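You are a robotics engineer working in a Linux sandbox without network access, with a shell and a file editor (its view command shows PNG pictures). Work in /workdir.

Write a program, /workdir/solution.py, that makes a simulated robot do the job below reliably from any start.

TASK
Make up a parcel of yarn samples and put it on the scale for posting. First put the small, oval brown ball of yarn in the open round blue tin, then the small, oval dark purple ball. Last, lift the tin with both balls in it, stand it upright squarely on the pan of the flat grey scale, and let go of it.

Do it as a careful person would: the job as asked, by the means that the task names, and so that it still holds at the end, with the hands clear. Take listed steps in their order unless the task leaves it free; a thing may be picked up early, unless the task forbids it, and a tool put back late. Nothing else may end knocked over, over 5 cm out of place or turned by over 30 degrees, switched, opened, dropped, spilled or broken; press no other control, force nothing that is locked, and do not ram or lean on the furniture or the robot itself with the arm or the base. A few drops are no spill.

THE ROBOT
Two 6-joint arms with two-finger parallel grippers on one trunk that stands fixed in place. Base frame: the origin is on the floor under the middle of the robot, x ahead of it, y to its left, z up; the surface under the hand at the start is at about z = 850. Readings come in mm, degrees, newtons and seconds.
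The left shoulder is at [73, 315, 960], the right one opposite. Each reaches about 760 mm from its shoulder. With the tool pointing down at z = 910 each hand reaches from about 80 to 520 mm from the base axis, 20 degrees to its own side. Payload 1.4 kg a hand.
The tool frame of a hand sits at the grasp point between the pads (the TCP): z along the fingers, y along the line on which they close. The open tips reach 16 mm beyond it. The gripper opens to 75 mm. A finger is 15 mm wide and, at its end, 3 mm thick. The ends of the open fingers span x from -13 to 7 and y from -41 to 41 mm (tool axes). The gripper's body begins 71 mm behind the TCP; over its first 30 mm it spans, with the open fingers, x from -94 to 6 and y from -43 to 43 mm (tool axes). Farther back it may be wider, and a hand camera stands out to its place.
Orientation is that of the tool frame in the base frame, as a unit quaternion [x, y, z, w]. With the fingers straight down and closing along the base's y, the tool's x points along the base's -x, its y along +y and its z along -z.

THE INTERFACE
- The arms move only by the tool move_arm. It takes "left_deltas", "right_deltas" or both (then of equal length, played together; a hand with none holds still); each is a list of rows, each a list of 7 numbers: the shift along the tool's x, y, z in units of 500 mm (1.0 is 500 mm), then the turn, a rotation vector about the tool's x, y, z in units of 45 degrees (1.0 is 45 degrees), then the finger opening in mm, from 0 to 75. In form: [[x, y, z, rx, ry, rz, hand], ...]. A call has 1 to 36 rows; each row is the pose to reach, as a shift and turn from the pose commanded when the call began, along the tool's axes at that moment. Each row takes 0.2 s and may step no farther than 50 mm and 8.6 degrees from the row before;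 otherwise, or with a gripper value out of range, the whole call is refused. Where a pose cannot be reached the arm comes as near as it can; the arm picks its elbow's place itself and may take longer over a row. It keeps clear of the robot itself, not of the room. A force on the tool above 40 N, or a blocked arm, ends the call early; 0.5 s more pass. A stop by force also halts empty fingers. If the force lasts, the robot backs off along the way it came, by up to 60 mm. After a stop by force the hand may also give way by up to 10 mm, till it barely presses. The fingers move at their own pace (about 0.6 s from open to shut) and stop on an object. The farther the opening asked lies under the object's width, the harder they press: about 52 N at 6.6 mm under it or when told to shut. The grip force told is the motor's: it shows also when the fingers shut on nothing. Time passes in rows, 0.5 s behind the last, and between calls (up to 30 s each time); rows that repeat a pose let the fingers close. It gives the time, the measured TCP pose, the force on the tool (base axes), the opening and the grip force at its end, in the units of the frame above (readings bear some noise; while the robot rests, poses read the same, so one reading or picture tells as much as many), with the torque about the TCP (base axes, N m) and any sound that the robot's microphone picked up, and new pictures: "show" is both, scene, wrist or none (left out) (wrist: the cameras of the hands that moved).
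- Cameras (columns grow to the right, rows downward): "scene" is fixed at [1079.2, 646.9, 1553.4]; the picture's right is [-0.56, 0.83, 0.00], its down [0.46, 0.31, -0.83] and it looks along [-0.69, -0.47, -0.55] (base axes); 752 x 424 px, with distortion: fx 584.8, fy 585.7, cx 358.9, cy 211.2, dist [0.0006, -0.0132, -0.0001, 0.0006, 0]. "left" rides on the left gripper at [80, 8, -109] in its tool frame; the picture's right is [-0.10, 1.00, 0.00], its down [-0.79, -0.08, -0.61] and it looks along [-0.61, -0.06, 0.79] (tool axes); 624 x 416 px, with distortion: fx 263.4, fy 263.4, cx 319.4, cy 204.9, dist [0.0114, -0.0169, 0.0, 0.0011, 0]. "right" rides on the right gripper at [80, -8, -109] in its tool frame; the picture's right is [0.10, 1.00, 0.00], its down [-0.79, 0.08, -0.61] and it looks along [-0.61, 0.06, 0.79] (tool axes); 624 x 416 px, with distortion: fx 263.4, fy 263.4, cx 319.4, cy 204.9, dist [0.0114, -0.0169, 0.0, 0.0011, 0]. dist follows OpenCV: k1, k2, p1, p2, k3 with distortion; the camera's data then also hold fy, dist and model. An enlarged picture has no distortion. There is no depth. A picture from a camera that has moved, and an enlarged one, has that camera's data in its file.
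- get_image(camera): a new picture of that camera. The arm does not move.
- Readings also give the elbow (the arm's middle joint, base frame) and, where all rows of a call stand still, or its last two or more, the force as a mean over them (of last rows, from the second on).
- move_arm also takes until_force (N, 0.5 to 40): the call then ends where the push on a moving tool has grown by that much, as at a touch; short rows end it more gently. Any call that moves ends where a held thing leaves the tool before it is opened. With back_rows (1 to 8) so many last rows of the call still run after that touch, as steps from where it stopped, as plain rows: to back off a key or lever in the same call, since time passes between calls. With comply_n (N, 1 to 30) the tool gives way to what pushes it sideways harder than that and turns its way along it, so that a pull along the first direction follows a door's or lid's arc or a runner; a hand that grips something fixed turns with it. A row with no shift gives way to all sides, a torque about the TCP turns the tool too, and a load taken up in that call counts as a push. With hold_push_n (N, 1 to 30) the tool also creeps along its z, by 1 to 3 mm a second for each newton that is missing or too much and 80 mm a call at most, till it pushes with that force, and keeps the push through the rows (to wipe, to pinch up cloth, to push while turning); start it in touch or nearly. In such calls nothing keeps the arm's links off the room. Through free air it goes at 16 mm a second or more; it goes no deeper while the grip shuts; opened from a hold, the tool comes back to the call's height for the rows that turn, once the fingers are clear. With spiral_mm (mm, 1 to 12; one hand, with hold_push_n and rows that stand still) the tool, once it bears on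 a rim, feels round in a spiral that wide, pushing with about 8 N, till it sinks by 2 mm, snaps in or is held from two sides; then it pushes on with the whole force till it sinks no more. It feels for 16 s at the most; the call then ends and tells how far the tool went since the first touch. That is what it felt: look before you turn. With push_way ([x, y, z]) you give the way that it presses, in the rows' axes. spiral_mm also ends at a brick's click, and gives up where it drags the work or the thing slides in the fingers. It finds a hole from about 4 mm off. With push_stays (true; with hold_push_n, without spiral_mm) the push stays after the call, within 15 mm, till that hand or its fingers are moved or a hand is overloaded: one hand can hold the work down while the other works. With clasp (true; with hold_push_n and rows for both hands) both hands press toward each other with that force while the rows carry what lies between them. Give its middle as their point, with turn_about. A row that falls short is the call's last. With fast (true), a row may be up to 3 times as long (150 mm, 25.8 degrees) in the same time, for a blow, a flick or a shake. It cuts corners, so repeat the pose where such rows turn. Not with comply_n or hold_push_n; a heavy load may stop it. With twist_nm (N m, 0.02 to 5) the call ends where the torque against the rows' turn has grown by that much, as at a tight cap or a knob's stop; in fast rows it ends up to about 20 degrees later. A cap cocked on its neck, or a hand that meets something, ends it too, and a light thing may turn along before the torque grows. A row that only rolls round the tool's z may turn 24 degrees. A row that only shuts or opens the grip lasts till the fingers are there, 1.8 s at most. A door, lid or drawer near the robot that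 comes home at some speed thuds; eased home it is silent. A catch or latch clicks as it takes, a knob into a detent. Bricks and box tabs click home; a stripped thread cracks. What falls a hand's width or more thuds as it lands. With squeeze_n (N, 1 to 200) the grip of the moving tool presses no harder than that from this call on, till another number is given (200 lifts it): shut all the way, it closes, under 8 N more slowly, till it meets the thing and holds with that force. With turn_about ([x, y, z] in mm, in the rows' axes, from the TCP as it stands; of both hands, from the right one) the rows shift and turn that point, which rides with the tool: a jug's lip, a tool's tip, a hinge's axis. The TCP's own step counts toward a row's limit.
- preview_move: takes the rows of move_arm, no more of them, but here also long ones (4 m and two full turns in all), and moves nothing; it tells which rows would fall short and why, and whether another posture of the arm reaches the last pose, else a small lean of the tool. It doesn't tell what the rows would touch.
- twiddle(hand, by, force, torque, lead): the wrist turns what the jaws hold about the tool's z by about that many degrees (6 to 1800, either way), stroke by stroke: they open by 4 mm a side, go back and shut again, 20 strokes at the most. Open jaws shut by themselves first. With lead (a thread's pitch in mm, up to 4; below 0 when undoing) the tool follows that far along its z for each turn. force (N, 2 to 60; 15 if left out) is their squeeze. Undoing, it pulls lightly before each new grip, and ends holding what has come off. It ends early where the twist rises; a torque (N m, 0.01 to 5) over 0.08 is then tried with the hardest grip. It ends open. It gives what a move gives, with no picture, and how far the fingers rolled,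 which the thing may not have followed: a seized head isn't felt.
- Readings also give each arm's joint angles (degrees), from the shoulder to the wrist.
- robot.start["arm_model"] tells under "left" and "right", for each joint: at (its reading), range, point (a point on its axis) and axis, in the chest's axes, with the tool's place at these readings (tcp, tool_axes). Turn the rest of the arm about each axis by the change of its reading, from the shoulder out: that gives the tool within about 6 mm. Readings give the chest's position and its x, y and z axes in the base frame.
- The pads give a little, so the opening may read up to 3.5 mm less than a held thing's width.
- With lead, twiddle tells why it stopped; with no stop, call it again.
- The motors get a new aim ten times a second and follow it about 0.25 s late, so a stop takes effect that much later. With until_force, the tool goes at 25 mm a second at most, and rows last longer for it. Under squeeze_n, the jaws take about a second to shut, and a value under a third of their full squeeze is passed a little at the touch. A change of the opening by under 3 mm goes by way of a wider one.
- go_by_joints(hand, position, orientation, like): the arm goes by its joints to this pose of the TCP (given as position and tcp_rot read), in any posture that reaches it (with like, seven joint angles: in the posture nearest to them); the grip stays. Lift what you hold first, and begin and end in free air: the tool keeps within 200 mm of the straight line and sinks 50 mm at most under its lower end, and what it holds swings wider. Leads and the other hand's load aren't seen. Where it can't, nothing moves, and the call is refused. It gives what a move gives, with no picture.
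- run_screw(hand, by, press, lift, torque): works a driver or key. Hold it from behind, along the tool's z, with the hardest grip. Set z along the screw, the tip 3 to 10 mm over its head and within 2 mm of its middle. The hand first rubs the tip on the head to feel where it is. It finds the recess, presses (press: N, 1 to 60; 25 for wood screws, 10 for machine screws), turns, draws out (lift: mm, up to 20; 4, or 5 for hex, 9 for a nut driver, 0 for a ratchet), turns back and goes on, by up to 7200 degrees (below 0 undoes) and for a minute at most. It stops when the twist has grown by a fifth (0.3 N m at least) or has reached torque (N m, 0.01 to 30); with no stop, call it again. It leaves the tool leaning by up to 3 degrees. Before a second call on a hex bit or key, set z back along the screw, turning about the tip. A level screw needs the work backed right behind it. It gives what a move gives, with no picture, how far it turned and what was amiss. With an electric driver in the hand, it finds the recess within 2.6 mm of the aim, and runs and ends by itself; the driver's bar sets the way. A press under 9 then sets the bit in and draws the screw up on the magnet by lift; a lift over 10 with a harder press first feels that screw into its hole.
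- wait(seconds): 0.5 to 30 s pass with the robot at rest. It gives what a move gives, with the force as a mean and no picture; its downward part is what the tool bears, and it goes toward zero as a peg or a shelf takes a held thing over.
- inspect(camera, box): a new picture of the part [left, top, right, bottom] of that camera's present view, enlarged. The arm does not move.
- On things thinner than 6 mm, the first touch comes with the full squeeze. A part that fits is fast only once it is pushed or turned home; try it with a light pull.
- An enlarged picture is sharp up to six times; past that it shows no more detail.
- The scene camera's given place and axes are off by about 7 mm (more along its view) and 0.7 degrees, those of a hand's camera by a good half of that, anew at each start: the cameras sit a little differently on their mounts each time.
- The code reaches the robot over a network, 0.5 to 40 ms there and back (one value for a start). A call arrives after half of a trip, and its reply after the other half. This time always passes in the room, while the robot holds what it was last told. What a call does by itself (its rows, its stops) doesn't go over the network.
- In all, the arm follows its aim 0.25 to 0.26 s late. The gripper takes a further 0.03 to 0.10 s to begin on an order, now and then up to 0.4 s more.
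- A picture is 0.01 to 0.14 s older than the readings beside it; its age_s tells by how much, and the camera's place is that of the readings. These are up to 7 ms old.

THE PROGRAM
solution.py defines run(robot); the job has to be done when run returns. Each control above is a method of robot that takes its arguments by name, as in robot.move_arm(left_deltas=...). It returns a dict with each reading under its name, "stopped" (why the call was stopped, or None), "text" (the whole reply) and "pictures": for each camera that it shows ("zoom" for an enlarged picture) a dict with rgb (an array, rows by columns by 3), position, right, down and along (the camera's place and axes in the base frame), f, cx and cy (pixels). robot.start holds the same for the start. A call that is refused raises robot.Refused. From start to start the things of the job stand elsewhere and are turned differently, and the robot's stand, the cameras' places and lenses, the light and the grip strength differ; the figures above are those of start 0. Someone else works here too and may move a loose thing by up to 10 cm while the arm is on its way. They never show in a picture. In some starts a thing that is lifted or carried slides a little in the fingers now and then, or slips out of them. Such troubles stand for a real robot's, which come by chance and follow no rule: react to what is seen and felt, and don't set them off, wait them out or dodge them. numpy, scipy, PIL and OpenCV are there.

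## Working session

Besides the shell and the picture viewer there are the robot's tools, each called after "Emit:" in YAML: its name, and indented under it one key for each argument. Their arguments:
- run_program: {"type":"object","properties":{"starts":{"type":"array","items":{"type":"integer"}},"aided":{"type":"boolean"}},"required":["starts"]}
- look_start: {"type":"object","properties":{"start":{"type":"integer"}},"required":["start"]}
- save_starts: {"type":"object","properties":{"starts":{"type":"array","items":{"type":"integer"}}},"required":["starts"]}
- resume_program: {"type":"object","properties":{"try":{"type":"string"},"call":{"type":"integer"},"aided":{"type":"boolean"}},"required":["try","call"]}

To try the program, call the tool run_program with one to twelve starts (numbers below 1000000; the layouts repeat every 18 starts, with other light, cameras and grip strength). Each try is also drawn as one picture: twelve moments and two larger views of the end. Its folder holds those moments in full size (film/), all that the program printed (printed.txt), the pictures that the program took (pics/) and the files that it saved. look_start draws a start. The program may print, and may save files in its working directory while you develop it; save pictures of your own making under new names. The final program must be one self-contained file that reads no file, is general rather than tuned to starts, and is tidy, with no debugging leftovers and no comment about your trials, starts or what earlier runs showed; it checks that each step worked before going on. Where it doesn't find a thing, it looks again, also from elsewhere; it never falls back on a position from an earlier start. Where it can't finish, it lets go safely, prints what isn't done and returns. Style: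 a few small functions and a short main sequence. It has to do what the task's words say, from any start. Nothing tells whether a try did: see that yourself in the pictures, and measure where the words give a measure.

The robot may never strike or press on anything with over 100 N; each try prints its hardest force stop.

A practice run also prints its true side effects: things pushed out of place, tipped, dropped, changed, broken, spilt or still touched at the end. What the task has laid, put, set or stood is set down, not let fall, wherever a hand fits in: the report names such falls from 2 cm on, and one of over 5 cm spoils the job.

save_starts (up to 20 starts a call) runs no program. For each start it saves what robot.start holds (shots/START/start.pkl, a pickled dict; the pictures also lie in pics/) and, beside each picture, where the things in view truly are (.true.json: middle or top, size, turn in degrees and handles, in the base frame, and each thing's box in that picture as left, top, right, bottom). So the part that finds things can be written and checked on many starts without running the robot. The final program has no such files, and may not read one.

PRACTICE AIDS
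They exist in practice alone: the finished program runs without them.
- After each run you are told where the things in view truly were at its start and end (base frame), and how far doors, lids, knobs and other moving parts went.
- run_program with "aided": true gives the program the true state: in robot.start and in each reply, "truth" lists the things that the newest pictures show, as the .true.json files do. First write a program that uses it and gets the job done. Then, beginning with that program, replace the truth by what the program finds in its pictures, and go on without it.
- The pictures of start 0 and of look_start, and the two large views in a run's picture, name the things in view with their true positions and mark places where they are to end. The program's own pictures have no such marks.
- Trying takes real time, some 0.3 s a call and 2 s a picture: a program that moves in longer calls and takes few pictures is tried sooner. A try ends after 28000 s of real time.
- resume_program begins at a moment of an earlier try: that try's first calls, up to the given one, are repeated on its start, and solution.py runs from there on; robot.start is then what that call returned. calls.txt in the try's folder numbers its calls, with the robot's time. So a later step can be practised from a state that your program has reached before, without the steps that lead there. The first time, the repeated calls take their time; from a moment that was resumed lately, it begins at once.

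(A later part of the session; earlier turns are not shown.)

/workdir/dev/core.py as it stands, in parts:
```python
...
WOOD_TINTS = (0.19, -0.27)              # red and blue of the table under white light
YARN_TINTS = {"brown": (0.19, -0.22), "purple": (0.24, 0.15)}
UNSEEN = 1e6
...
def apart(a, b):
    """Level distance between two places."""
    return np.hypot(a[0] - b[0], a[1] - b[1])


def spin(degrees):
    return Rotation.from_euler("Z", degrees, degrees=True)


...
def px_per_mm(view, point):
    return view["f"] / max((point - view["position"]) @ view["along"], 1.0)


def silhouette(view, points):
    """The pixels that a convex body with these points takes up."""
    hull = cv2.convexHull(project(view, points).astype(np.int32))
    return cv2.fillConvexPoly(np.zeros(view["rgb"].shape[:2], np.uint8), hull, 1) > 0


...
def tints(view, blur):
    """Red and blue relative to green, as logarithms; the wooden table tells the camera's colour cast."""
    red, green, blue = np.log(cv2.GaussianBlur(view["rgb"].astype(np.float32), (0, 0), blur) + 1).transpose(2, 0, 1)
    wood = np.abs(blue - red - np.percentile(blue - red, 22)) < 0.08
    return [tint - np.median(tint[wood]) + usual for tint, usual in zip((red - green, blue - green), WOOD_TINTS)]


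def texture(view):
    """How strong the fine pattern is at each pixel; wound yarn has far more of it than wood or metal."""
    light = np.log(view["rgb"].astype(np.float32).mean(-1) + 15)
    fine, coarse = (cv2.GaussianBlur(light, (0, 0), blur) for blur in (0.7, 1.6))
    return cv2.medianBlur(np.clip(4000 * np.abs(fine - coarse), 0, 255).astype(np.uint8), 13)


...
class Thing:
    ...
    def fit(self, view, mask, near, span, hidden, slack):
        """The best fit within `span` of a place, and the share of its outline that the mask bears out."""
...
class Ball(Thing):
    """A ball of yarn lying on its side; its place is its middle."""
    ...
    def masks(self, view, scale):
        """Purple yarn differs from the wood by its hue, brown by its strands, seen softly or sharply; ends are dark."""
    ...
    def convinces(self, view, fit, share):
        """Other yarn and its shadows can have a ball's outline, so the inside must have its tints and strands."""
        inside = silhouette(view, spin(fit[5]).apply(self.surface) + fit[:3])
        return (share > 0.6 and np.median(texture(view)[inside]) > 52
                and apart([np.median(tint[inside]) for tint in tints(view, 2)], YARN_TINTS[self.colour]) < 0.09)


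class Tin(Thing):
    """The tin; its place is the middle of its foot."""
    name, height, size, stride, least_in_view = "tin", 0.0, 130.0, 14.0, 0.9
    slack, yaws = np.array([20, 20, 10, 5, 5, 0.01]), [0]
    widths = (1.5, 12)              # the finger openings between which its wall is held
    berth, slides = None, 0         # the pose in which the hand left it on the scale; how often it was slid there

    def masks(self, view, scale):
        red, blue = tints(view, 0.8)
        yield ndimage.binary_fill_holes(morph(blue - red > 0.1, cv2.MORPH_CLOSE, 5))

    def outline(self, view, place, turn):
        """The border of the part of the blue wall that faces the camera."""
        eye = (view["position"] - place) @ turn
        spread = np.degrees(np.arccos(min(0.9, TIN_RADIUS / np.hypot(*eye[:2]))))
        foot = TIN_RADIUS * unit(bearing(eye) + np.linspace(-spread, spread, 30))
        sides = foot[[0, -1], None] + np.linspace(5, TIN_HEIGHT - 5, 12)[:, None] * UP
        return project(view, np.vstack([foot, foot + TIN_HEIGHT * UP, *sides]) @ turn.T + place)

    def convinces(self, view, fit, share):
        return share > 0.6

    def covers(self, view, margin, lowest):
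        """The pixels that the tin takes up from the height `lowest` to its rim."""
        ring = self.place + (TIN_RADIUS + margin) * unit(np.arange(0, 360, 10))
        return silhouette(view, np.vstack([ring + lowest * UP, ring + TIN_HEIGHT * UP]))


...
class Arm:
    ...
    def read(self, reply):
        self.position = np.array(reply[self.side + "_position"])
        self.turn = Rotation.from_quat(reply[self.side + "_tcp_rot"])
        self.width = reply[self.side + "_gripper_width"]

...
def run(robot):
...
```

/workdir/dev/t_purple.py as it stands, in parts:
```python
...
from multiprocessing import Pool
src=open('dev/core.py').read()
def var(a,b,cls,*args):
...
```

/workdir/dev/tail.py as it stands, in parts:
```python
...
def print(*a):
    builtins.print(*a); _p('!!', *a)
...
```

View /workdir/dev/a.png

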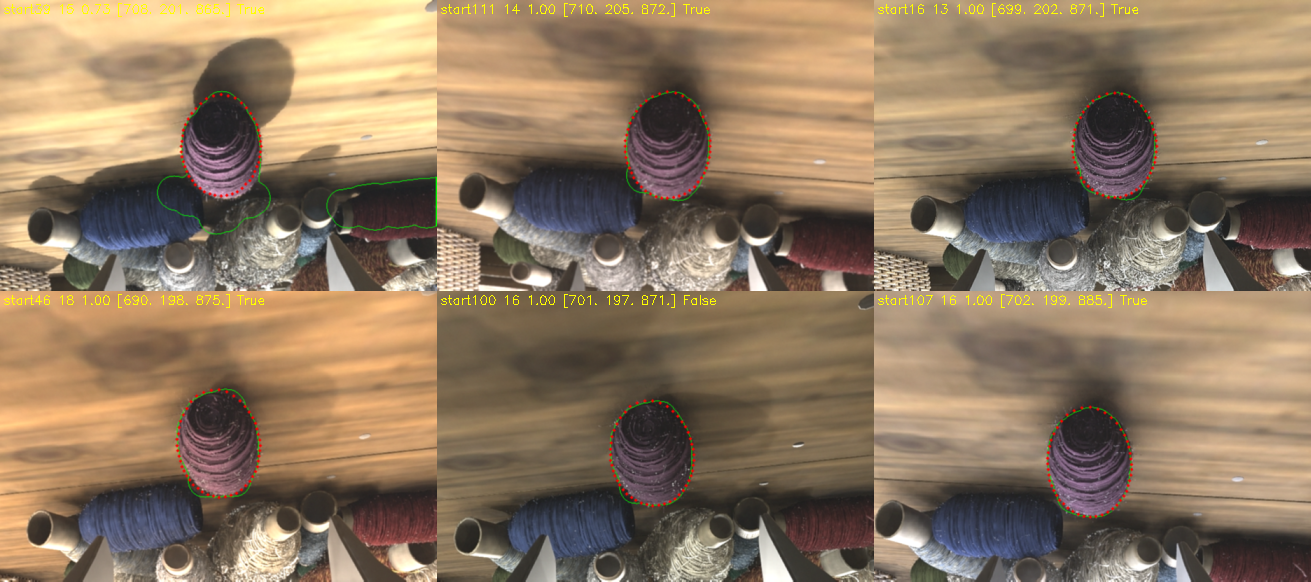

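```bash
cd /workdir && cat > dev/t_hue.py <<'EOF'
import sys,pickle,glob,re,time,json; sys.path.insert(0,'dev')
from core import *
from multiprocessing import Pool
MK={'brown ball':Ball('brown',90,21,.3),'purple ball':Ball('purple',67,20.3,.4)}
N={'brown ball': 'walnut yarn ball', 'purple ball': 'damson yarn ball'}
def job(run):
    log=pickle.load(open(run+'/log2.pkl','rb'))[:34]; out=[]; s=int(run.split('start')[1])%18
    T={x['name']:x for x in json.load(open(f'shots/{s}/pics/000_scene.true.json'))['things']}
    for i,e in enumerate(log):
        if e['tag']=='sweep': todo=[(n,np.r_[e['near'][:2],869],100 if e['cam']=='scene' else 90) for n in MK if e['near'][0]>700 or e['near'][1]>400]
        else: todo=[(f['name'],f['near'],f['span']) for f in e.get('fits',[]) if 'ball' in f['name'] and f['share']>.55]
        for n,near,span in todo:
            th=MK[n]; v=e['view']
            q,sh=max((th.fit(v,m,near,span,[],th.slack) for m in th.masks(v,px_per_mm(v,near))),key=lambda x:x[1])
            if sh<.55: continue
            ins=silhouette(v,spin(q[5]).apply(th.surface)+q[:3]); light=v['rgb'].mean(-1); lit=ins&(light>=np.median(light[ins])); r,b=tints(v,2); tx=texture(v)
            out.append(dict(n=n,id=f"{run[5:]}#{i} {e['cam'][0]}{span}",sh=sh,err=apart(q,T[N[n]]['centre']),all=np.array([np.median(x[ins]) for x in (r,b,tx)]),lit=np.array([np.median(x[lit]) for x in (r,b,tx)]),q=q))
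    return out
runs=sorted(r for g in sys.argv[1:] for r in glob.glob('runs/'+g))
R=sum(Pool(2).map(job,runs,1),[]); pickle.dump(R,open('/tmp/H.pkl','wb'))
EOF
cat > dev/t_hue2.py <<'EOF'
import pickle,numpy as np
np.set_printoptions(suppress=True,precision=2,linewidth=200)
R=pickle.load(open('/tmp/H.pkl','rb'))
for n in ('brown ball','purple ball'):
    t=[r for r in R if r['n']==n and r['err']<45]; f=[r for r in R if r['n']==n and r['err']>70 and r['sh']>.6]
    c=np.median([r['lit'] for r in t],0); print(n,len(t),len(f),'centre',c)
    for r in t+f: r['d']=np.hypot(*(r['lit']-c)[:2])
    s=lambda r:f"{r['id']} {r['sh']:.2f} d{r['d']:.3f} lit{r['lit']} all{r['all']} {r['q'][:2].round()}"
    for r in sorted(t,key=lambda r:-r['d'])[:6]+sorted(t,key=lambda r:r['lit'][2])[:3]: print('  T',s(r))
    for r in sorted(f,key=lambda r:r['d'])[:7]: print('  F',s(r))
EOF
time python dev/t_hue.py '011*' '012*' '013*' '014*'; python dev/t_hue2.py
```

```text
brown ball 112 37 centre [  0.2   -0.24 141.  ]
  T 011_start31#6 s100 0.62 d0.271 lit[ 0.01 -0.04 14.5 ] all[ 0.16 -0.16 80.  ] [500. 209.]
  T 011_start31#4 s100 0.60 d0.270 lit[ 0.01 -0.04 18.  ] all[ 0.16 -0.17 87.  ] [498. 212.]
  T 011_start31#5 s100 0.58 d0.269 lit[ 0.02 -0.04 37.  ] all[ 0.17 -0.18 83.  ] [506. 212.]
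  T 011_start31#7 s100 0.65 d0.267 lit[ 0.01 -0.04 18.  ] all[ 0.17 -0.18 86.  ] [498. 215.]
  T 013_start43#3 s100 0.98 d0.045 lit[  0.22  -0.28 166.  ] all[  0.22  -0.27 166.  ] [433. 202.]
  T 013_start40#3 s100 0.96 d0.039 lit[  0.18  -0.2  162.  ] all[  0.17  -0.2  153.  ] [488. 205.]
  T 011_start31#6 s100 0.62 d0.271 lit[ 0.01 -0.04 14.5 ] all[ 0.16 -0.16 80.  ] [500. 209.]
  T 011_start31#4 s100 0.60 d0.270 lit[ 0.01 -0.04 18.  ] all[ 0.16 -0.17 87.  ] [498. 212.]
  T 011_start31#7 s100 0.65 d0.267 lit[ 0.01 -0.04 18.  ] all[ 0.17 -0.18 86.  ] [498. 215.]
  F 012_start43#20 l90 0.75 d0.025 lit[ 0.18 -0.26 49.  ] all[ 0.16 -0.23 44.  ] [789. -11.]
  F 012_start45#16 l90 0.75 d0.103 lit[ 0.14 -0.15 87.  ] all[ 0.09 -0.15 72.  ] [864. 527.]
  F 012_start45#18 l90 0.65 d0.146 lit[  0.08  -0.16 151.5 ] all[ 0.09 -0.16 81.  ] [724. 203.]
  F 012_start42#18 l90 0.60 d0.170 lit[  0.07  -0.12 130.  ] all[  0.06  -0.05 101.  ] [923. 323.]
  F 012_start38#18 l90 0.81 d0.171 lit[  0.06  -0.13 107.  ] all[ 0.06 -0.1  67.  ] [773. 243.]
  F 012_start40#17 l90 0.65 d0.173 lit[  0.07  -0.12 219.  ] all[  0.07  -0.13 197.  ] [826. 230.]
  F 012_start45#19 l90 0.69 d0.177 lit[  0.07  -0.11 161.  ] all[  0.09  -0.13 123.  ] [771.  71.]
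purple ball 118 7 centre [  0.25   0.17 145.  ]
  T 014_start106#16 l25 1.00 d0.070 lit[  0.24   0.1  171.  ] all[  0.2    0.07 148.  ] [704. 202.]
  T 013_start39#13 s100 0.65 d0.063 lit[  0.28   0.22 226.  ] all[  0.28   0.22 239.  ] [700. 189.]
  T 013_start43#10 s100 1.00 d0.056 lit[  0.3   0.2 163. ] all[  0.27   0.2  157.  ] [555. 199.]
  T 014_start100#16 l25 1.00 d0.050 lit[  0.22   0.13 160.  ] all[  0.19   0.07 140.  ] [701. 197.]
  T 012_start39#13 s100 1.00 d0.044 lit[  0.27   0.21 196.  ] all[  0.27   0.21 202.  ] [702. 191.]
  T 014_start108#14 s100 1.00 d0.043 lit[  0.27   0.21 153.  ] all[  0.26   0.21 153.  ] [601. 302.]
  T 012_start42#13 s100 1.00 d0.020 lit[ 0.26  0.15 85.  ] all[ 0.25  0.15 80.  ] [661. 234.]
  T 014_start111#13 l90 1.00 d0.005 lit[ 0.25  0.17 90.  ] all[ 0.24  0.15 91.  ] [711. 200.]
  T 011_start36#16 l90 1.00 d0.004 lit[ 0.25  0.17 92.  ] all[  0.24   0.15 104.  ] [604. 296.]
  F 012_start39#17 l90 0.75 d0.123 lit[ 0.25  0.05 38.  ] all[ 0.11  0.05 28.  ] [846. 325.]
  F 012_start38#16 l90 0.69 d0.126 lit[ 0.31  0.06 52.  ] all[ 0.15  0.06 36.  ] [793. 377.]
  F 012_start41#16 l90 0.85 d0.154 lit[ 0.28  0.02 50.  ] all[ 0.17  0.02 37.  ] [813. 391.]
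  F 012_start41#17 l90 0.88 d0.161 lit[ 0.26  0.01 45.  ] all[ 0.16  0.01 36.  ] [809. 389.]
  F 012_start39#18 l90 0.71 d0.316 lit[ 0.12 -0.12 23.  ] all[ 0.07 -0.06 23.  ] [796. 189.]
  F 012_start39#19 l90 0.67 d0.323 lit[ 0.13 -0.13 26.  ] all[ 0.07 -0.06 23.  ] [788. 190.]
  F 012_start38#17 l90 0.69 d0.326 lit[  0.55   0.05 102.  ] all[  0.51   0.06 103.  ] [843. 347.]
real	4m1.625s
user	7m48.891s
sys	0m4.680s
```

```bash
cd /workdir && python - <<'EOF'
s=open('dev/core.py').read()
def rep(a,b):
    global s
    assert s.count(a)==1,(s.count(a),a)
    s=s.replace(a,b)
old=s[s.index('        """Other yarn and its shadows can'):s.index('\n\nclass Tin(Thing)')]
rep(old,'''        """Other yarn and shadows can have a ball's outline, so its lit half must show the right tints and strands."""
        if share < 0.6:
            return False
        inside, light = silhouette(view, spin(fit[5]).apply(self.surface) + fit[:3]), view["rgb"].mean(-1)
        lit = inside & (light >= np.median(light[inside]))
        red, blue, strands = (np.median(trait[lit]) for trait in (*tints(view, 2), texture(view)))
        return strands > 62 and apart((red, blue), YARN_TINTS[self.colour]) < 0.09
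''')
rep('{"brown": (0.19, -0.22), "purple": (0.24, 0.15)}','{"brown": (0.2, -0.24), "purple": (0.25, 0.15)}')
open('dev/core.py','w').write(s)
EOF
cat dev/core.py dev/tail.py > solution.py && python -c "import solution" && awk 'length>120' dev/core.py; python - <<'EOF'
import pickle,numpy as np
R=pickle.load(open('/tmp/H.pkl','rb'))
for n,c in (('brown ball',(.2,-.24)),('purple ball',(.25,.15))):
    t=[r for r in R if r['n']==n and r['err']<45 and r['lit'][0]>.1]
    print(n,np.sort([round(float(np.hypot(*(r['lit'][:2]-c))),3) for r in t])[-5:],np.sort([r['lit'][2] for r in t])[:6], np.sort([round(r['sh'],2) for r in t if ' l' in r['id']])[:6])
EOF
```

```text
brown ball [0.031 0.034 0.037 0.042 0.042] [73. 82. 84. 84. 85. 86.] [0.79 0.81 0.81 0.85 0.88 0.9 ]
purple ball [0.061 0.062 0.064 0.069 0.081] [85. 90. 92. 95. 96. 97.] [0.73 1.   1.   1.   1.   1.  ]
```

Emit:
run_program:
  starts: [107,112,113,114,115,116,117,121,124,125,127,129]
  aided: true

```text
start 107: the program ran to its end; ended at 227 s after 126 calls; force stops 0; side effects: none; picture: runs/015_start107/film.png
truly, at the start (base frame, mm): walnut yarn ball middle [585.0, 200.0, 869.0], turned -90.0 degrees; sample tin middle [524.0, 34.0, 895.0], turned 7.0 degrees; damson yarn ball middle [703.0, 200.0, 869.0], turned -90.0 degrees; yarn scale pan top [658.0, -250.0, 868.0], turned -90.0 degrees; yarn scale tare button middle [554.0, -305.0, 869.0], slid to -0.0 (shut 0.0, open 2.0); yarn scale middle [640.0, -250.0, 859.0], turned -90.0 degrees; wad of wool waste middle [495.0, -605.0, 857.0], turned 10.0 degrees; wad of wool waste middle [550.0, -635.0, 857.0], turned -40.0 degrees; wad of wool waste middle [610.0, -615.0, 857.0], turned -90.0 degrees; lint roller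 middle [802.0, -449.0, 876.0], turned 0.0 degrees; navy yarn ball middle [806.0, 126.0, 873.0], turned -173.0 degrees
truly, at the end (base frame, mm): walnut yarn ball middle [683.0, -254.0, 891.0], turned -161.0 degrees; sample tin middle [658.0, -256.0, 913.0], turned -27.0 degrees; damson yarn ball middle [632.0, -269.0, 891.0], turned 19.0 degrees; yarn scale pan top [658.0, -250.0, 868.0], turned -90.0 degrees; wad of wool waste middle [495.0, -605.0, 857.0], turned 10.0 degrees; wad of wool waste middle [550.0, -635.0, 857.0], turned -40.0 degrees; yarn scale tare button middle [554.0, -305.0, 869.0], slid to -0.0 (shut 0.0, open 2.0); wad of wool waste middle [610.0, -615.0, 857.0], turned -90.0 degrees
truly, parts that move: yarn scale tare button slides from 0 (shut) to 2 (open) mm: -0 at the start, -0 to -0 on the way, -0 at the end; lint roller drum turns from 0 (shut) to 360 (open) degrees: -0 at the start, -0 to -0 on the way, -0 at the end

start 112: the program ran to its end; ended at 265 s after 179 calls; force stops 0; side effects: sample tin was dragged, not carried; picture: runs/015_start112/film.png
truly, at the start (base frame, mm): walnut yarn ball middle [485.0, 200.0, 869.0], turned -90.0 degrees; sample tin middle [510.0, 37.0, 895.0], turned 159.0 degrees; damson yarn ball middle [603.0, 200.0, 869.0], turned -90.0 degrees; yarn scale pan top [558.0, -250.0, 868.0], turned -90.0 degrees; yarn scale tare button middle [454.0, -305.0, 869.0], slid to -0.0 (shut 0.0, open 2.0); yarn scale middle [540.0, -250.0, 859.0], turned -90.0 degrees; lint roller middle [702.0, -449.0, 876.0], turned 0.0 degrees; wad of wool waste middle [395.0, -605.0, 857.0], turned 10.0 degrees; wad of wool waste middle [510.0, -615.0, 857.0], turned -90.0 degrees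; wad of wool waste middle [450.0, -635.0, 857.0], turned -40.0 degrees; navy yarn ball middle [706.0, 126.0, 873.0], turned -173.0 degrees; lint roller drum middle [758.0, -449.0, 876.0], turned to -0.0 degrees (shut 0.0, open 360.0); rust yarn cop middle [635.0, 625.0, 876.0], turned 83.0 degrees; maroon yarn cop middle [799.0, 427.0, 873.0], turned -6.0 degrees
truly, at the end (base frame, mm): walnut yarn ball middle [603.0, 89.0, 874.0], turned -114.0 degrees; sample tin middle [589.0, 70.0, 895.0], turned 157.0 degrees; damson yarn ball middle [596.0, 44.0, 874.0], turned 73.0 degrees; yarn scale pan top [558.0, -250.0, 868.0], turned -90.0 degrees; wad of wool waste middle [395.0, -605.0, 857.0], turned 10.0 degrees; wad of wool waste middle [450.0, -635.0, 857.0], turned -40.0 degrees; yarn scale tare button middle [454.0, -305.0, 869.0], slid to -0.0 (shut 0.0, open 2.0); wad of wool waste middle [510.0, -615.0, 857.0], turned -90.0 degrees
truly, parts that move: yarn scale tare button slides from 0 (shut) to 2 (open) mm: -0 at the start, -0 to -0 on the way, -0 at the end; lint roller drum turns from 0 (shut) to 360 (open) degrees: -0 at the start, -0 to -0 on the way, -0 at the end
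the purple ball is not where it was
the purple ball is not where it was
the purple ball is not where it was
the purple ball is not where it was
the purple ball is not where it was
the purple ball is not where it was
the purple ball is not where it was
Not done: put the purple ball in the tin; stand the tin squarely on the scale

start 113: the program ran to its end; ended at 193 s after 103 calls; force stops 0; side effects: none; picture: runs/015_start113/film.png
truly, at the start (base frame, mm): walnut yarn ball middle [485.0, 200.0, 869.0], turned -90.0 degrees; sample tin middle [543.0, 42.0, 895.0], turned 54.0 degrees; damson yarn ball middle [603.0, 200.0, 869.0], turned -90.0 degrees; yarn scale pan top [558.0, -250.0, 868.0], turned -90.0 degrees; yarn scale tare button middle [454.0, -305.0, 869.0], slid to -0.0 (shut 0.0, open 2.0); yarn scale middle [540.0, -250.0, 859.0], turned -90.0 degrees; lint roller middle [702.0, -449.0, 876.0], turned 0.0 degrees; wad of wool waste middle [395.0, -605.0, 857.0], turned 10.0 degrees; wad of wool waste middle [510.0, -615.0, 857.0], turned -90.0 degrees; wad of wool waste middle [450.0, -635.0, 857.0], turned -40.0 degrees; navy yarn ball middle [706.0, 126.0, 873.0], turned -173.0 degrees; lint roller drum middle [758.0, -449.0, 876.0], turned to -0.0 degrees (shut 0.0, open 360.0); rust yarn cop middle [635.0, 625.0, 876.0], turned 83.0 degrees; maroon yarn cop middle [799.0, 427.0, 873.0], turned -6.0 degrees
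truly, at the end (base frame, mm): walnut yarn ball middle [595.0, -242.0, 891.0], turned -165.0 degrees; sample tin middle [559.0, -246.0, 913.0], turned 30.0 degrees; damson yarn ball middle [542.0, -254.0, 891.0], turned -151.0 degrees; yarn scale pan top [558.0, -250.0, 868.0], turned -90.0 degrees; wad of wool waste middle [395.0, -605.0, 857.0], turned 10.0 degrees; wad of wool waste middle [450.0, -635.0, 857.0], turned -40.0 degrees; yarn scale tare button middle [454.0, -305.0, 869.0], slid to -0.0 (shut 0.0, open 2.0); wad of wool waste middle [510.0, -615.0, 857.0], turned -90.0 degrees; yarn scale middle [540.0, -250.0, 859.0], turned -90.0 degrees
truly, parts that move: yarn scale tare button slides from 0 (shut) to 2 (open) mm: -0 at the start, -0 to -0 on the way, -0 at the end; lint roller drum turns from 0 (shut) to 360 (open) degrees: -0 at the start, -0 to -0 on the way, -0 at the end

start 114: the program ran to its end; ended at 201 s after 105 calls; force stops 0; side effects: none; picture: runs/015_start114/film.png
truly, at the start (base frame, mm): walnut yarn ball middle [535.0, 250.0, 869.0], turned -90.0 degrees; sample tin middle [476.0, 29.0, 895.0], turned 160.0 degrees; damson yarn ball middle [653.0, 250.0, 869.0], turned -90.0 degrees; yarn scale pan top [608.0, -200.0, 868.0], turned -90.0 degrees; yarn scale tare button middle [504.0, -255.0, 869.0], slid to -0.0 (shut 0.0, open 2.0); yarn scale middle [590.0, -200.0, 859.0], turned -90.0 degrees; wad of wool waste middle [560.0, -565.0, 857.0], turned -90.0 degrees; navy yarn ball middle [756.0, 176.0, 873.0], turned -173.0 degrees; lint roller drum middle [808.0, -399.0, 876.0], turned to -0.0 degrees (shut 0.0, open 360.0)
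truly, at the end (base frame, mm): walnut yarn ball middle [644.0, -190.0, 891.0], turned -154.0 degrees; sample tin middle [611.0, -200.0, 913.0], turned 132.0 degrees; damson yarn ball middle [586.0, -214.0, 891.0], turned 28.0 degrees; yarn scale pan top [608.0, -200.0, 868.0], turned -90.0 degrees; wad of wool waste middle [445.0, -555.0, 857.0], turned 10.0 degrees; wad of wool waste middle [500.0, -585.0, 857.0], turned -40.0 degrees; wad of wool waste middle [560.0, -565.0, 857.0], turned -90.0 degrees; yarn scale tare button middle [504.0, -255.0, 869.0], slid to -0.0 (shut 0.0, open 2.0)
truly, parts that move: yarn scale tare button slides from 0 (shut) to 2 (open) mm: -0 at the start, -0 to -0 on the way, -0 at the end; lint roller drum turns from 0 (shut) to 360 (open) degrees: -0 at the start, -0 to -0 on the way, -0 at the end

start 115: the program ran to its end; ended at 234 s after 132 calls; force stops 0; side effects: none; picture: runs/015_start115/film.png
truly, at the start (base frame, mm): walnut yarn ball middle [435.0, 200.0, 869.0], turned -90.0 degrees; sample tin middle [480.0, -15.0, 895.0], turned -93.0 degrees; damson yarn ball middle [553.0, 200.0, 869.0], turned -90.0 degrees; yarn scale pan top [508.0, -250.0, 868.0], turned -90.0 degrees; yarn scale tare button middle [404.0, -305.0, 869.0], slid to -0.0 (shut 0.0, open 2.0); yarn scale middle [490.0, -250.0, 859.0], turned -90.0 degrees; wad of wool waste middle [345.0, -605.0, 857.0], turned 10.0 degrees; navy yarn ball middle [656.0, 126.0, 873.0], turned -173.0 degrees; lint roller middle [652.0, -449.0, 876.0], turned 0.0 degrees; wad of wool waste middle [400.0, -635.0, 857.0], turned -40.0 degrees; wad of wool waste middle [460.0, -615.0, 857.0], turned -90.0 degrees; maroon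 yarn cop middle [749.0, 427.0, 873.0], turned -6.0 degrees; rust yarn cop middle [585.0, 625.0, 876.0], turned 83.0 degrees; silver marl yarn cop middle [788.0, 140.0, 914.0], turned 83.0 degrees; denim heather yarn cop middle [755.0, 85.0, 875.0], turned -70.0 degrees; lint roller drum middle [708.0, -449.0, 876.0], turned to -0.0 degrees (shut 0.0, open 360.0)
truly, at the end (base frame, mm): walnut yarn ball middle [549.0, -256.0, 891.0], turned -160.0 degrees; sample tin middle [512.0, -255.0, 913.0], turned -128.0 degrees; damson yarn ball middle [487.0, -266.0, 891.0], turned 19.0 degrees; wad of wool waste middle [345.0, -605.0, 857.0], turned 10.0 degrees; wad of wool waste middle [400.0, -635.0, 857.0], turned -40.0 degrees; yarn scale tare button middle [404.0, -305.0, 869.0], slid to -0.0 (shut 0.0, open 2.0); wad of wool waste middle [460.0, -615.0, 857.0], turned -90.0 degrees; yarn scale middle [490.0, -250.0, 859.0], turned -90.0 degrees; lint roller middle [652.0, -449.0, 876.0], turned 0.0 degrees; rust yarn cop middle [585.0, 625.0, 876.0], turned 83.0 degrees; empty paper tube middle [550.0, -740.0, 864.0], turned 90.0 degrees
truly, parts that move: yarn scale tare button slides from 0 (shut) to 2 (open) mm: -0 at the start, -0 to -0 on the way, -0 at the end; lint roller drum turns from 0 (shut) to 360 (open) degrees: -0 at the start, -0 to -0 on the way, -0 at the end
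the right arm stopped: stopped in row 9 (right hand): the held thing left the tool; the commanded pose is now the measured one

start 116: the program ran to its end; ended at 240 s after 141 calls; force stops 0; side effects: none; picture: runs/015_start116/film.png
truly, at the start (base frame, mm): walnut yarn ball middle [485.0, 250.0, 869.0], turned -90.0 degrees; sample tin middle [442.0, 31.0, 895.0], turned 130.0 degrees; damson yarn ball middle [603.0, 250.0, 869.0], turned -90.0 degrees; yarn scale pan top [558.0, -200.0, 868.0], turned -90.0 degrees; yarn scale tare button middle [454.0, -255.0, 869.0], slid to -0.0 (shut 0.0, open 2.0); yarn scale middle [540.0, -200.0, 859.0], turned -90.0 degrees; wad of wool waste middle [395.0, -555.0, 857.0], turned 10.0 degrees; lint roller middle [702.0, -399.0, 876.0], turned 0.0 degrees; wad of wool waste middle [510.0, -565.0, 857.0], turned -90.0 degrees; wad of wool waste middle [450.0, -585.0, 857.0], turned -40.0 degrees; navy yarn ball middle [706.0, 176.0, 873.0], turned -173.0 degrees; lint roller drum middle [758.0, -399.0, 876.0], turned to -0.0 degrees (shut 0.0, open 360.0); empty paper tube middle [600.0, -690.0, 864.0], turned 90.0 degrees; maroon yarn cop middle [799.0, 477.0, 873.0], turned -6.0 degrees; rust yarn cop middle [635.0, 675.0, 876.0], turned 83.0 degrees; denim heather yarn cop middle [805.0, 135.0, 875.0], turned -70.0 degrees
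truly, at the end (base frame, mm): walnut yarn ball middle [591.0, -207.0, 891.0], turned -159.0 degrees; sample tin middle [559.0, -201.0, 913.0], turned 99.0 degrees; damson yarn ball middle [541.0, -215.0, 891.0], turned 21.0 degrees; wad of wool waste middle [395.0, -555.0, 857.0], turned 10.0 degrees; wad of wool waste middle [450.0, -585.0, 857.0], turned -40.0 degrees; wad of wool waste middle [510.0, -565.0, 857.0], turned -90.0 degrees; yarn scale tare button middle [454.0, -255.0, 869.0], slid to -0.0 (shut 0.0, open 2.0)
truly, parts that move: yarn scale tare button slides from 0 (shut) to 2 (open) mm: -0 at the start, -0 to -0 on the way, -0 at the end; lint roller drum turns from 0 (shut) to 360 (open) degrees: -0 at the start, -0 to -0 on the way, -0 at the end

start 117: the program ran to its end; ended at 211 s after 119 calls; force stops 0; side effects: none; picture: runs/015_start117/film.png
truly, at the start (base frame, mm): walnut yarn ball middle [435.0, 150.0, 869.0], turned -90.0 degrees; sample tin middle [500.0, -64.0, 895.0], turned -80.0 degrees; damson yarn ball middle [553.0, 150.0, 869.0], turned -90.0 degrees; yarn scale pan top [508.0, -300.0, 868.0], turned -90.0 degrees; yarn scale tare button middle [404.0, -355.0, 869.0], slid to -0.0 (shut 0.0, open 2.0); yarn scale middle [490.0, -300.0, 859.0], turned -90.0 degrees; rust yarn cop middle [585.0, 575.0, 876.0], turned 83.0 degrees; navy yarn ball middle [656.0, 76.0, 873.0], turned -173.0 degrees; maroon yarn cop middle [749.0, 377.0, 873.0], turned -6.0 degrees; wad of wool waste middle [345.0, -655.0, 857.0], turned 10.0 degrees; lint roller middle [652.0, -499.0, 876.0], turned 0.0 degrees; wad of wool waste middle [460.0, -665.0, 857.0], turned -90.0 degrees; wad of wool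 waste middle [400.0, -685.0, 857.0], turned -40.0 degrees; shaggy cream yarn cop middle [795.0, 148.0, 885.0], turned 74.0 degrees; cornflower blue yarn cop middle [829.0, 225.0, 869.0], turned -87.0 degrees; silver marl yarn cop middle [788.0, 90.0, 914.0], turned 83.0 degrees
truly, at the end (base frame, mm): walnut yarn ball middle [546.0, -304.0, 891.0], turned -174.0 degrees; sample tin middle [507.0, -300.0, 913.0], turned -108.0 degrees; damson yarn ball middle [490.0, -308.0, 891.0], turned -158.0 degrees; yarn scale pan top [508.0, -300.0, 868.0], turned -90.0 degrees; wad of wool waste middle [345.0, -655.0, 857.0], turned 10.0 degrees; yarn scale tare button middle [404.0, -355.0, 869.0], slid to -0.0 (shut 0.0, open 2.0); wad of wool waste middle [400.0, -685.0, 857.0], turned -40.0 degrees; wad of wool waste middle [460.0, -665.0, 857.0], turned -90.0 degrees; yarn scale middle [490.0, -300.0, 859.0], turned -90.0 degrees; rust yarn cop middle [585.0, 575.0, 876.0], turned 83.0 degrees; lint roller middle [652.0, -499.0, 876.0], turned 0.0 degrees
truly, parts that move: yarn scale tare button slides from 0 (shut) to 2 (open) mm: -0 at the start, -0 to -0 on the way, -0 at the end; lint roller drum turns from 0 (shut) to 360 (open) degrees: -0 at the start, -0 to -0 on the way, -0 at the end

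start 121: the program ran to its end; ended at 221 s after 122 calls; force stops 0; side effects: none; picture: runs/015_start121/film.png
truly, at the start (base frame, mm): walnut yarn ball middle [485.0, 200.0, 869.0], turned -90.0 degrees; sample tin middle [502.0, 34.0, 895.0], turned -16.0 degrees; damson yarn ball middle [603.0, 200.0, 869.0], turned -90.0 degrees; yarn scale pan top [558.0, -250.0, 868.0], turned -90.0 degrees; yarn scale tare button middle [454.0, -305.0, 869.0], slid to -0.0 (shut 0.0, open 2.0); yarn scale middle [540.0, -250.0, 859.0], turned -90.0 degrees; lint roller middle [702.0, -449.0, 876.0], turned 0.0 degrees; wad of wool waste middle [395.0, -605.0, 857.0], turned 10.0 degrees; wad of wool waste middle [510.0, -615.0, 857.0], turned -90.0 degrees; wad of wool waste middle [450.0, -635.0, 857.0], turned -40.0 degrees; navy yarn ball middle [706.0, 126.0, 873.0], turned -173.0 degrees; lint roller drum middle [758.0, -449.0, 876.0], turned to -0.0 degrees (shut 0.0, open 360.0); rust yarn cop middle [635.0, 625.0, 876.0], turned 83.0 degrees; maroon yarn cop middle [799.0, 427.0, 873.0], turned -6.0 degrees
truly, at the end (base frame, mm): walnut yarn ball middle [594.0, -252.0, 891.0], turned -160.0 degrees; sample tin middle [561.0, -249.0, 913.0], turned -47.0 degrees; damson yarn ball middle [537.0, -269.0, 891.0], turned 20.0 degrees; wad of wool waste middle [395.0, -605.0, 857.0], turned 10.0 degrees; wad of wool waste middle [450.0, -635.0, 857.0], turned -40.0 degrees; yarn scale tare button middle [454.0, -305.0, 869.0], slid to -0.0 (shut 0.0, open 2.0); wad of wool waste middle [510.0, -615.0, 857.0], turned -90.0 degrees; yarn scale middle [540.0, -250.0, 859.0], turned -90.0 degrees
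truly, parts that move: yarn scale tare button slides from 0 (shut) to 2 (open) mm: -0 at the start, -0 to -0 on the way, -0 at the end; lint roller drum turns from 0 (shut) to 360 (open) degrees: -0 at the start, -0 to -0 on the way, -0 at the end

start 124: the program ran to its end; ended at 210 s after 116 calls; force stops 0; side effects: none; picture: runs/015_start124/film.png
truly, at the start (base frame, mm): walnut yarn ball middle [585.0, 200.0, 869.0], turned -90.0 degrees; sample tin middle [506.0, -31.0, 895.0], turned -59.0 degrees; damson yarn ball middle [703.0, 200.0, 869.0], turned -90.0 degrees; yarn scale pan top [658.0, -250.0, 868.0], turned -90.0 degrees; yarn scale tare button middle [554.0, -305.0, 869.0], slid to -0.0 (shut 0.0, open 2.0); yarn scale middle [640.0, -250.0, 859.0], turned -90.0 degrees; wad of wool waste middle [495.0, -605.0, 857.0], turned 10.0 degrees; wad of wool waste middle [550.0, -635.0, 857.0], turned -40.0 degrees; wad of wool waste middle [610.0, -615.0, 857.0], turned -90.0 degrees; lint roller middle [802.0, -449.0, 876.0], turned 0.0 degrees; navy yarn ball middle [806.0, 126.0, 873.0], turned -173.0 degrees
truly, at the end (base frame, mm): walnut yarn ball middle [677.0, -250.0, 891.0], turned -150.0 degrees; sample tin middle [660.0, -246.0, 913.0], turned -81.0 degrees; damson yarn ball middle [627.0, -262.0, 891.0], turned 25.0 degrees; wad of wool waste middle [495.0, -605.0, 857.0], turned 10.0 degrees; wad of wool waste middle [550.0, -635.0, 857.0], turned -40.0 degrees; yarn scale tare button middle [554.0, -305.0, 869.0], slid to -0.0 (shut 0.0, open 2.0)
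truly, parts that move: yarn scale tare button slides from 0 (shut) to 2 (open) mm: -0 at the start, -0 to -0 on the way, -0 at the end; lint roller drum turns from 0 (shut) to 360 (open) degrees: -0 at the start, -0 to -0 on the way, -0 at the end

start 125: the program ran to its end; ended at 239 s after 140 calls; force stops 0; side effects: none; picture: runs/015_start125/film.png
truly, at the start (base frame, mm): walnut yarn ball middle [585.0, 200.0, 869.0], turned -90.0 degrees; sample tin middle [524.0, 34.0, 895.0], turned 7.0 degrees; damson yarn ball middle [703.0, 200.0, 869.0], turned -90.0 degrees; yarn scale pan top [658.0, -250.0, 868.0], turned -90.0 degrees; yarn scale tare button middle [554.0, -305.0, 869.0], slid to -0.0 (shut 0.0, open 2.0); yarn scale middle [640.0, -250.0, 859.0], turned -90.0 degrees; wad of wool waste middle [495.0, -605.0, 857.0], turned 10.0 degrees; wad of wool waste middle [550.0, -635.0, 857.0], turned -40.0 degrees; wad of wool waste middle [610.0, -615.0, 857.0], turned -90.0 degrees; lint roller middle [802.0, -449.0, 876.0], turned 0.0 degrees; navy yarn ball middle [806.0, 126.0, 873.0], turned -173.0 degrees
truly, at the end (base frame, mm): walnut yarn ball middle [684.0, -248.0, 891.0], turned -149.0 degrees; sample tin middle [661.0, -257.0, 913.0], turned -25.0 degrees; damson yarn ball middle [641.0, -269.0, 891.0], turned 32.0 degrees; wad of wool waste middle [495.0, -605.0, 857.0], turned 10.0 degrees; wad of wool waste middle [550.0, -635.0, 857.0], turned -40.0 degrees; yarn scale tare button middle [554.0, -305.0, 869.0], slid to -0.0 (shut 0.0, open 2.0); wad of wool waste middle [610.0, -615.0, 857.0], turned -90.0 degrees
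truly, parts that move: yarn scale tare button slides from 0 (shut) to 2 (open) mm: -0 at the start, -0 to -0 on the way, -0 at the end; lint roller drum turns from 0 (shut) to 360 (open) degrees: -0 at the start, -0 to -0 on the way, -0 at the end

start 127: the program ran to its end; ended at 214 s after 121 calls; force stops 0; side effects: none; picture: runs/015_start127/film.png
truly, at the start (base frame, mm): walnut yarn ball middle [485.0, 100.0, 869.0], turned -90.0 degrees; sample tin middle [468.0, -48.0, 895.0], turned 159.0 degrees; damson yarn ball middle [603.0, 100.0, 869.0], turned -90.0 degrees; yarn scale pan top [558.0, -350.0, 868.0], turned -90.0 degrees; yarn scale tare button middle [454.0, -405.0, 869.0], slid to -0.0 (shut 0.0, open 2.0); yarn scale middle [540.0, -350.0, 859.0], turned -90.0 degrees; rust yarn cop middle [635.0, 525.0, 876.0], turned 83.0 degrees; lint roller middle [702.0, -549.0, 876.0], turned 0.0 degrees; maroon yarn cop middle [799.0, 327.0, 873.0], turned -6.0 degrees; wad of wool waste middle [395.0, -705.0, 857.0], turned 10.0 degrees; navy yarn ball middle [706.0, 26.0, 873.0], turned -173.0 degrees; wad of wool waste middle [450.0, -735.0, 857.0], turned -40.0 degrees; lint roller drum middle [758.0, -549.0, 876.0], turned to -0.0 degrees (shut 0.0, open 360.0)
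truly, at the end (base frame, mm): walnut yarn ball middle [583.0, -342.0, 892.0], turned -165.0 degrees; sample tin middle [559.0, -346.0, 913.0], turned 131.0 degrees; damson yarn ball middle [525.0, -353.0, 891.0], turned -161.0 degrees; yarn scale pan top [558.0, -350.0, 868.0], turned -90.0 degrees; yarn scale tare button middle [454.0, -405.0, 869.0], slid to -0.0 (shut 0.0, open 2.0); wad of wool waste middle [395.0, -705.0, 857.0], turned 10.0 degrees; wad of wool waste middle [450.0, -735.0, 857.0], turned -40.0 degrees; yarn scale middle [540.0, -350.0, 859.0], turned -90.0 degrees; rust yarn cop middle [635.0, 525.0, 876.0], turned 83.0 degrees
truly, parts that move: yarn scale tare button slides from 0 (shut) to 2 (open) mm: -0 at the start, -0 to -0 on the way, -0 at the end; lint roller drum turns from 0 (shut) to 360 (open) degrees: -0 at the start, -0 to -0 on the way, -0 at the end

start 129: the program ran to its end; ended at 232 s after 133 calls; force stops 0; side effects: none; picture: runs/015_start129/film.png
truly, at the start (base frame, mm): walnut yarn ball middle [585.0, 200.0, 869.0], turned -90.0 degrees; sample tin middle [509.0, 58.0, 895.0], turned 0.0 degrees; damson yarn ball middle [703.0, 200.0, 869.0], turned -90.0 degrees; yarn scale pan top [658.0, -250.0, 868.0], turned -90.0 degrees; yarn scale tare button middle [554.0, -305.0, 869.0], slid to -0.0 (shut 0.0, open 2.0); yarn scale middle [640.0, -250.0, 859.0], turned -90.0 degrees; wad of wool waste middle [550.0, -635.0, 857.0], turned -40.0 degrees; wad of wool waste middle [610.0, -615.0, 857.0], turned -90.0 degrees; lint roller middle [802.0, -449.0, 876.0], turned 0.0 degrees; navy yarn ball middle [806.0, 126.0, 873.0], turned -173.0 degrees
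truly, at the end (base frame, mm): walnut yarn ball middle [702.0, -246.0, 891.0], turned -156.0 degrees; sample tin middle [662.0, -251.0, 913.0], turned -38.0 degrees; damson yarn ball middle [638.0, -263.0, 891.0], turned 16.0 degrees; wad of wool waste middle [495.0, -605.0, 857.0], turned 10.0 degrees; wad of wool waste middle [550.0, -635.0, 857.0], turned -40.0 degrees; yarn scale tare button middle [554.0, -305.0, 869.0], slid to -0.0 (shut 0.0, open 2.0)
truly, parts that move: yarn scale tare button slides from 0 (shut) to 2 (open) mm: -0 at the start, -0 to -0 on the way, -0 at the end; lint roller drum turns from 0 (shut) to 360 (open) degrees: -0 at the start, -0 to -0 on the way, -0 at the end
```

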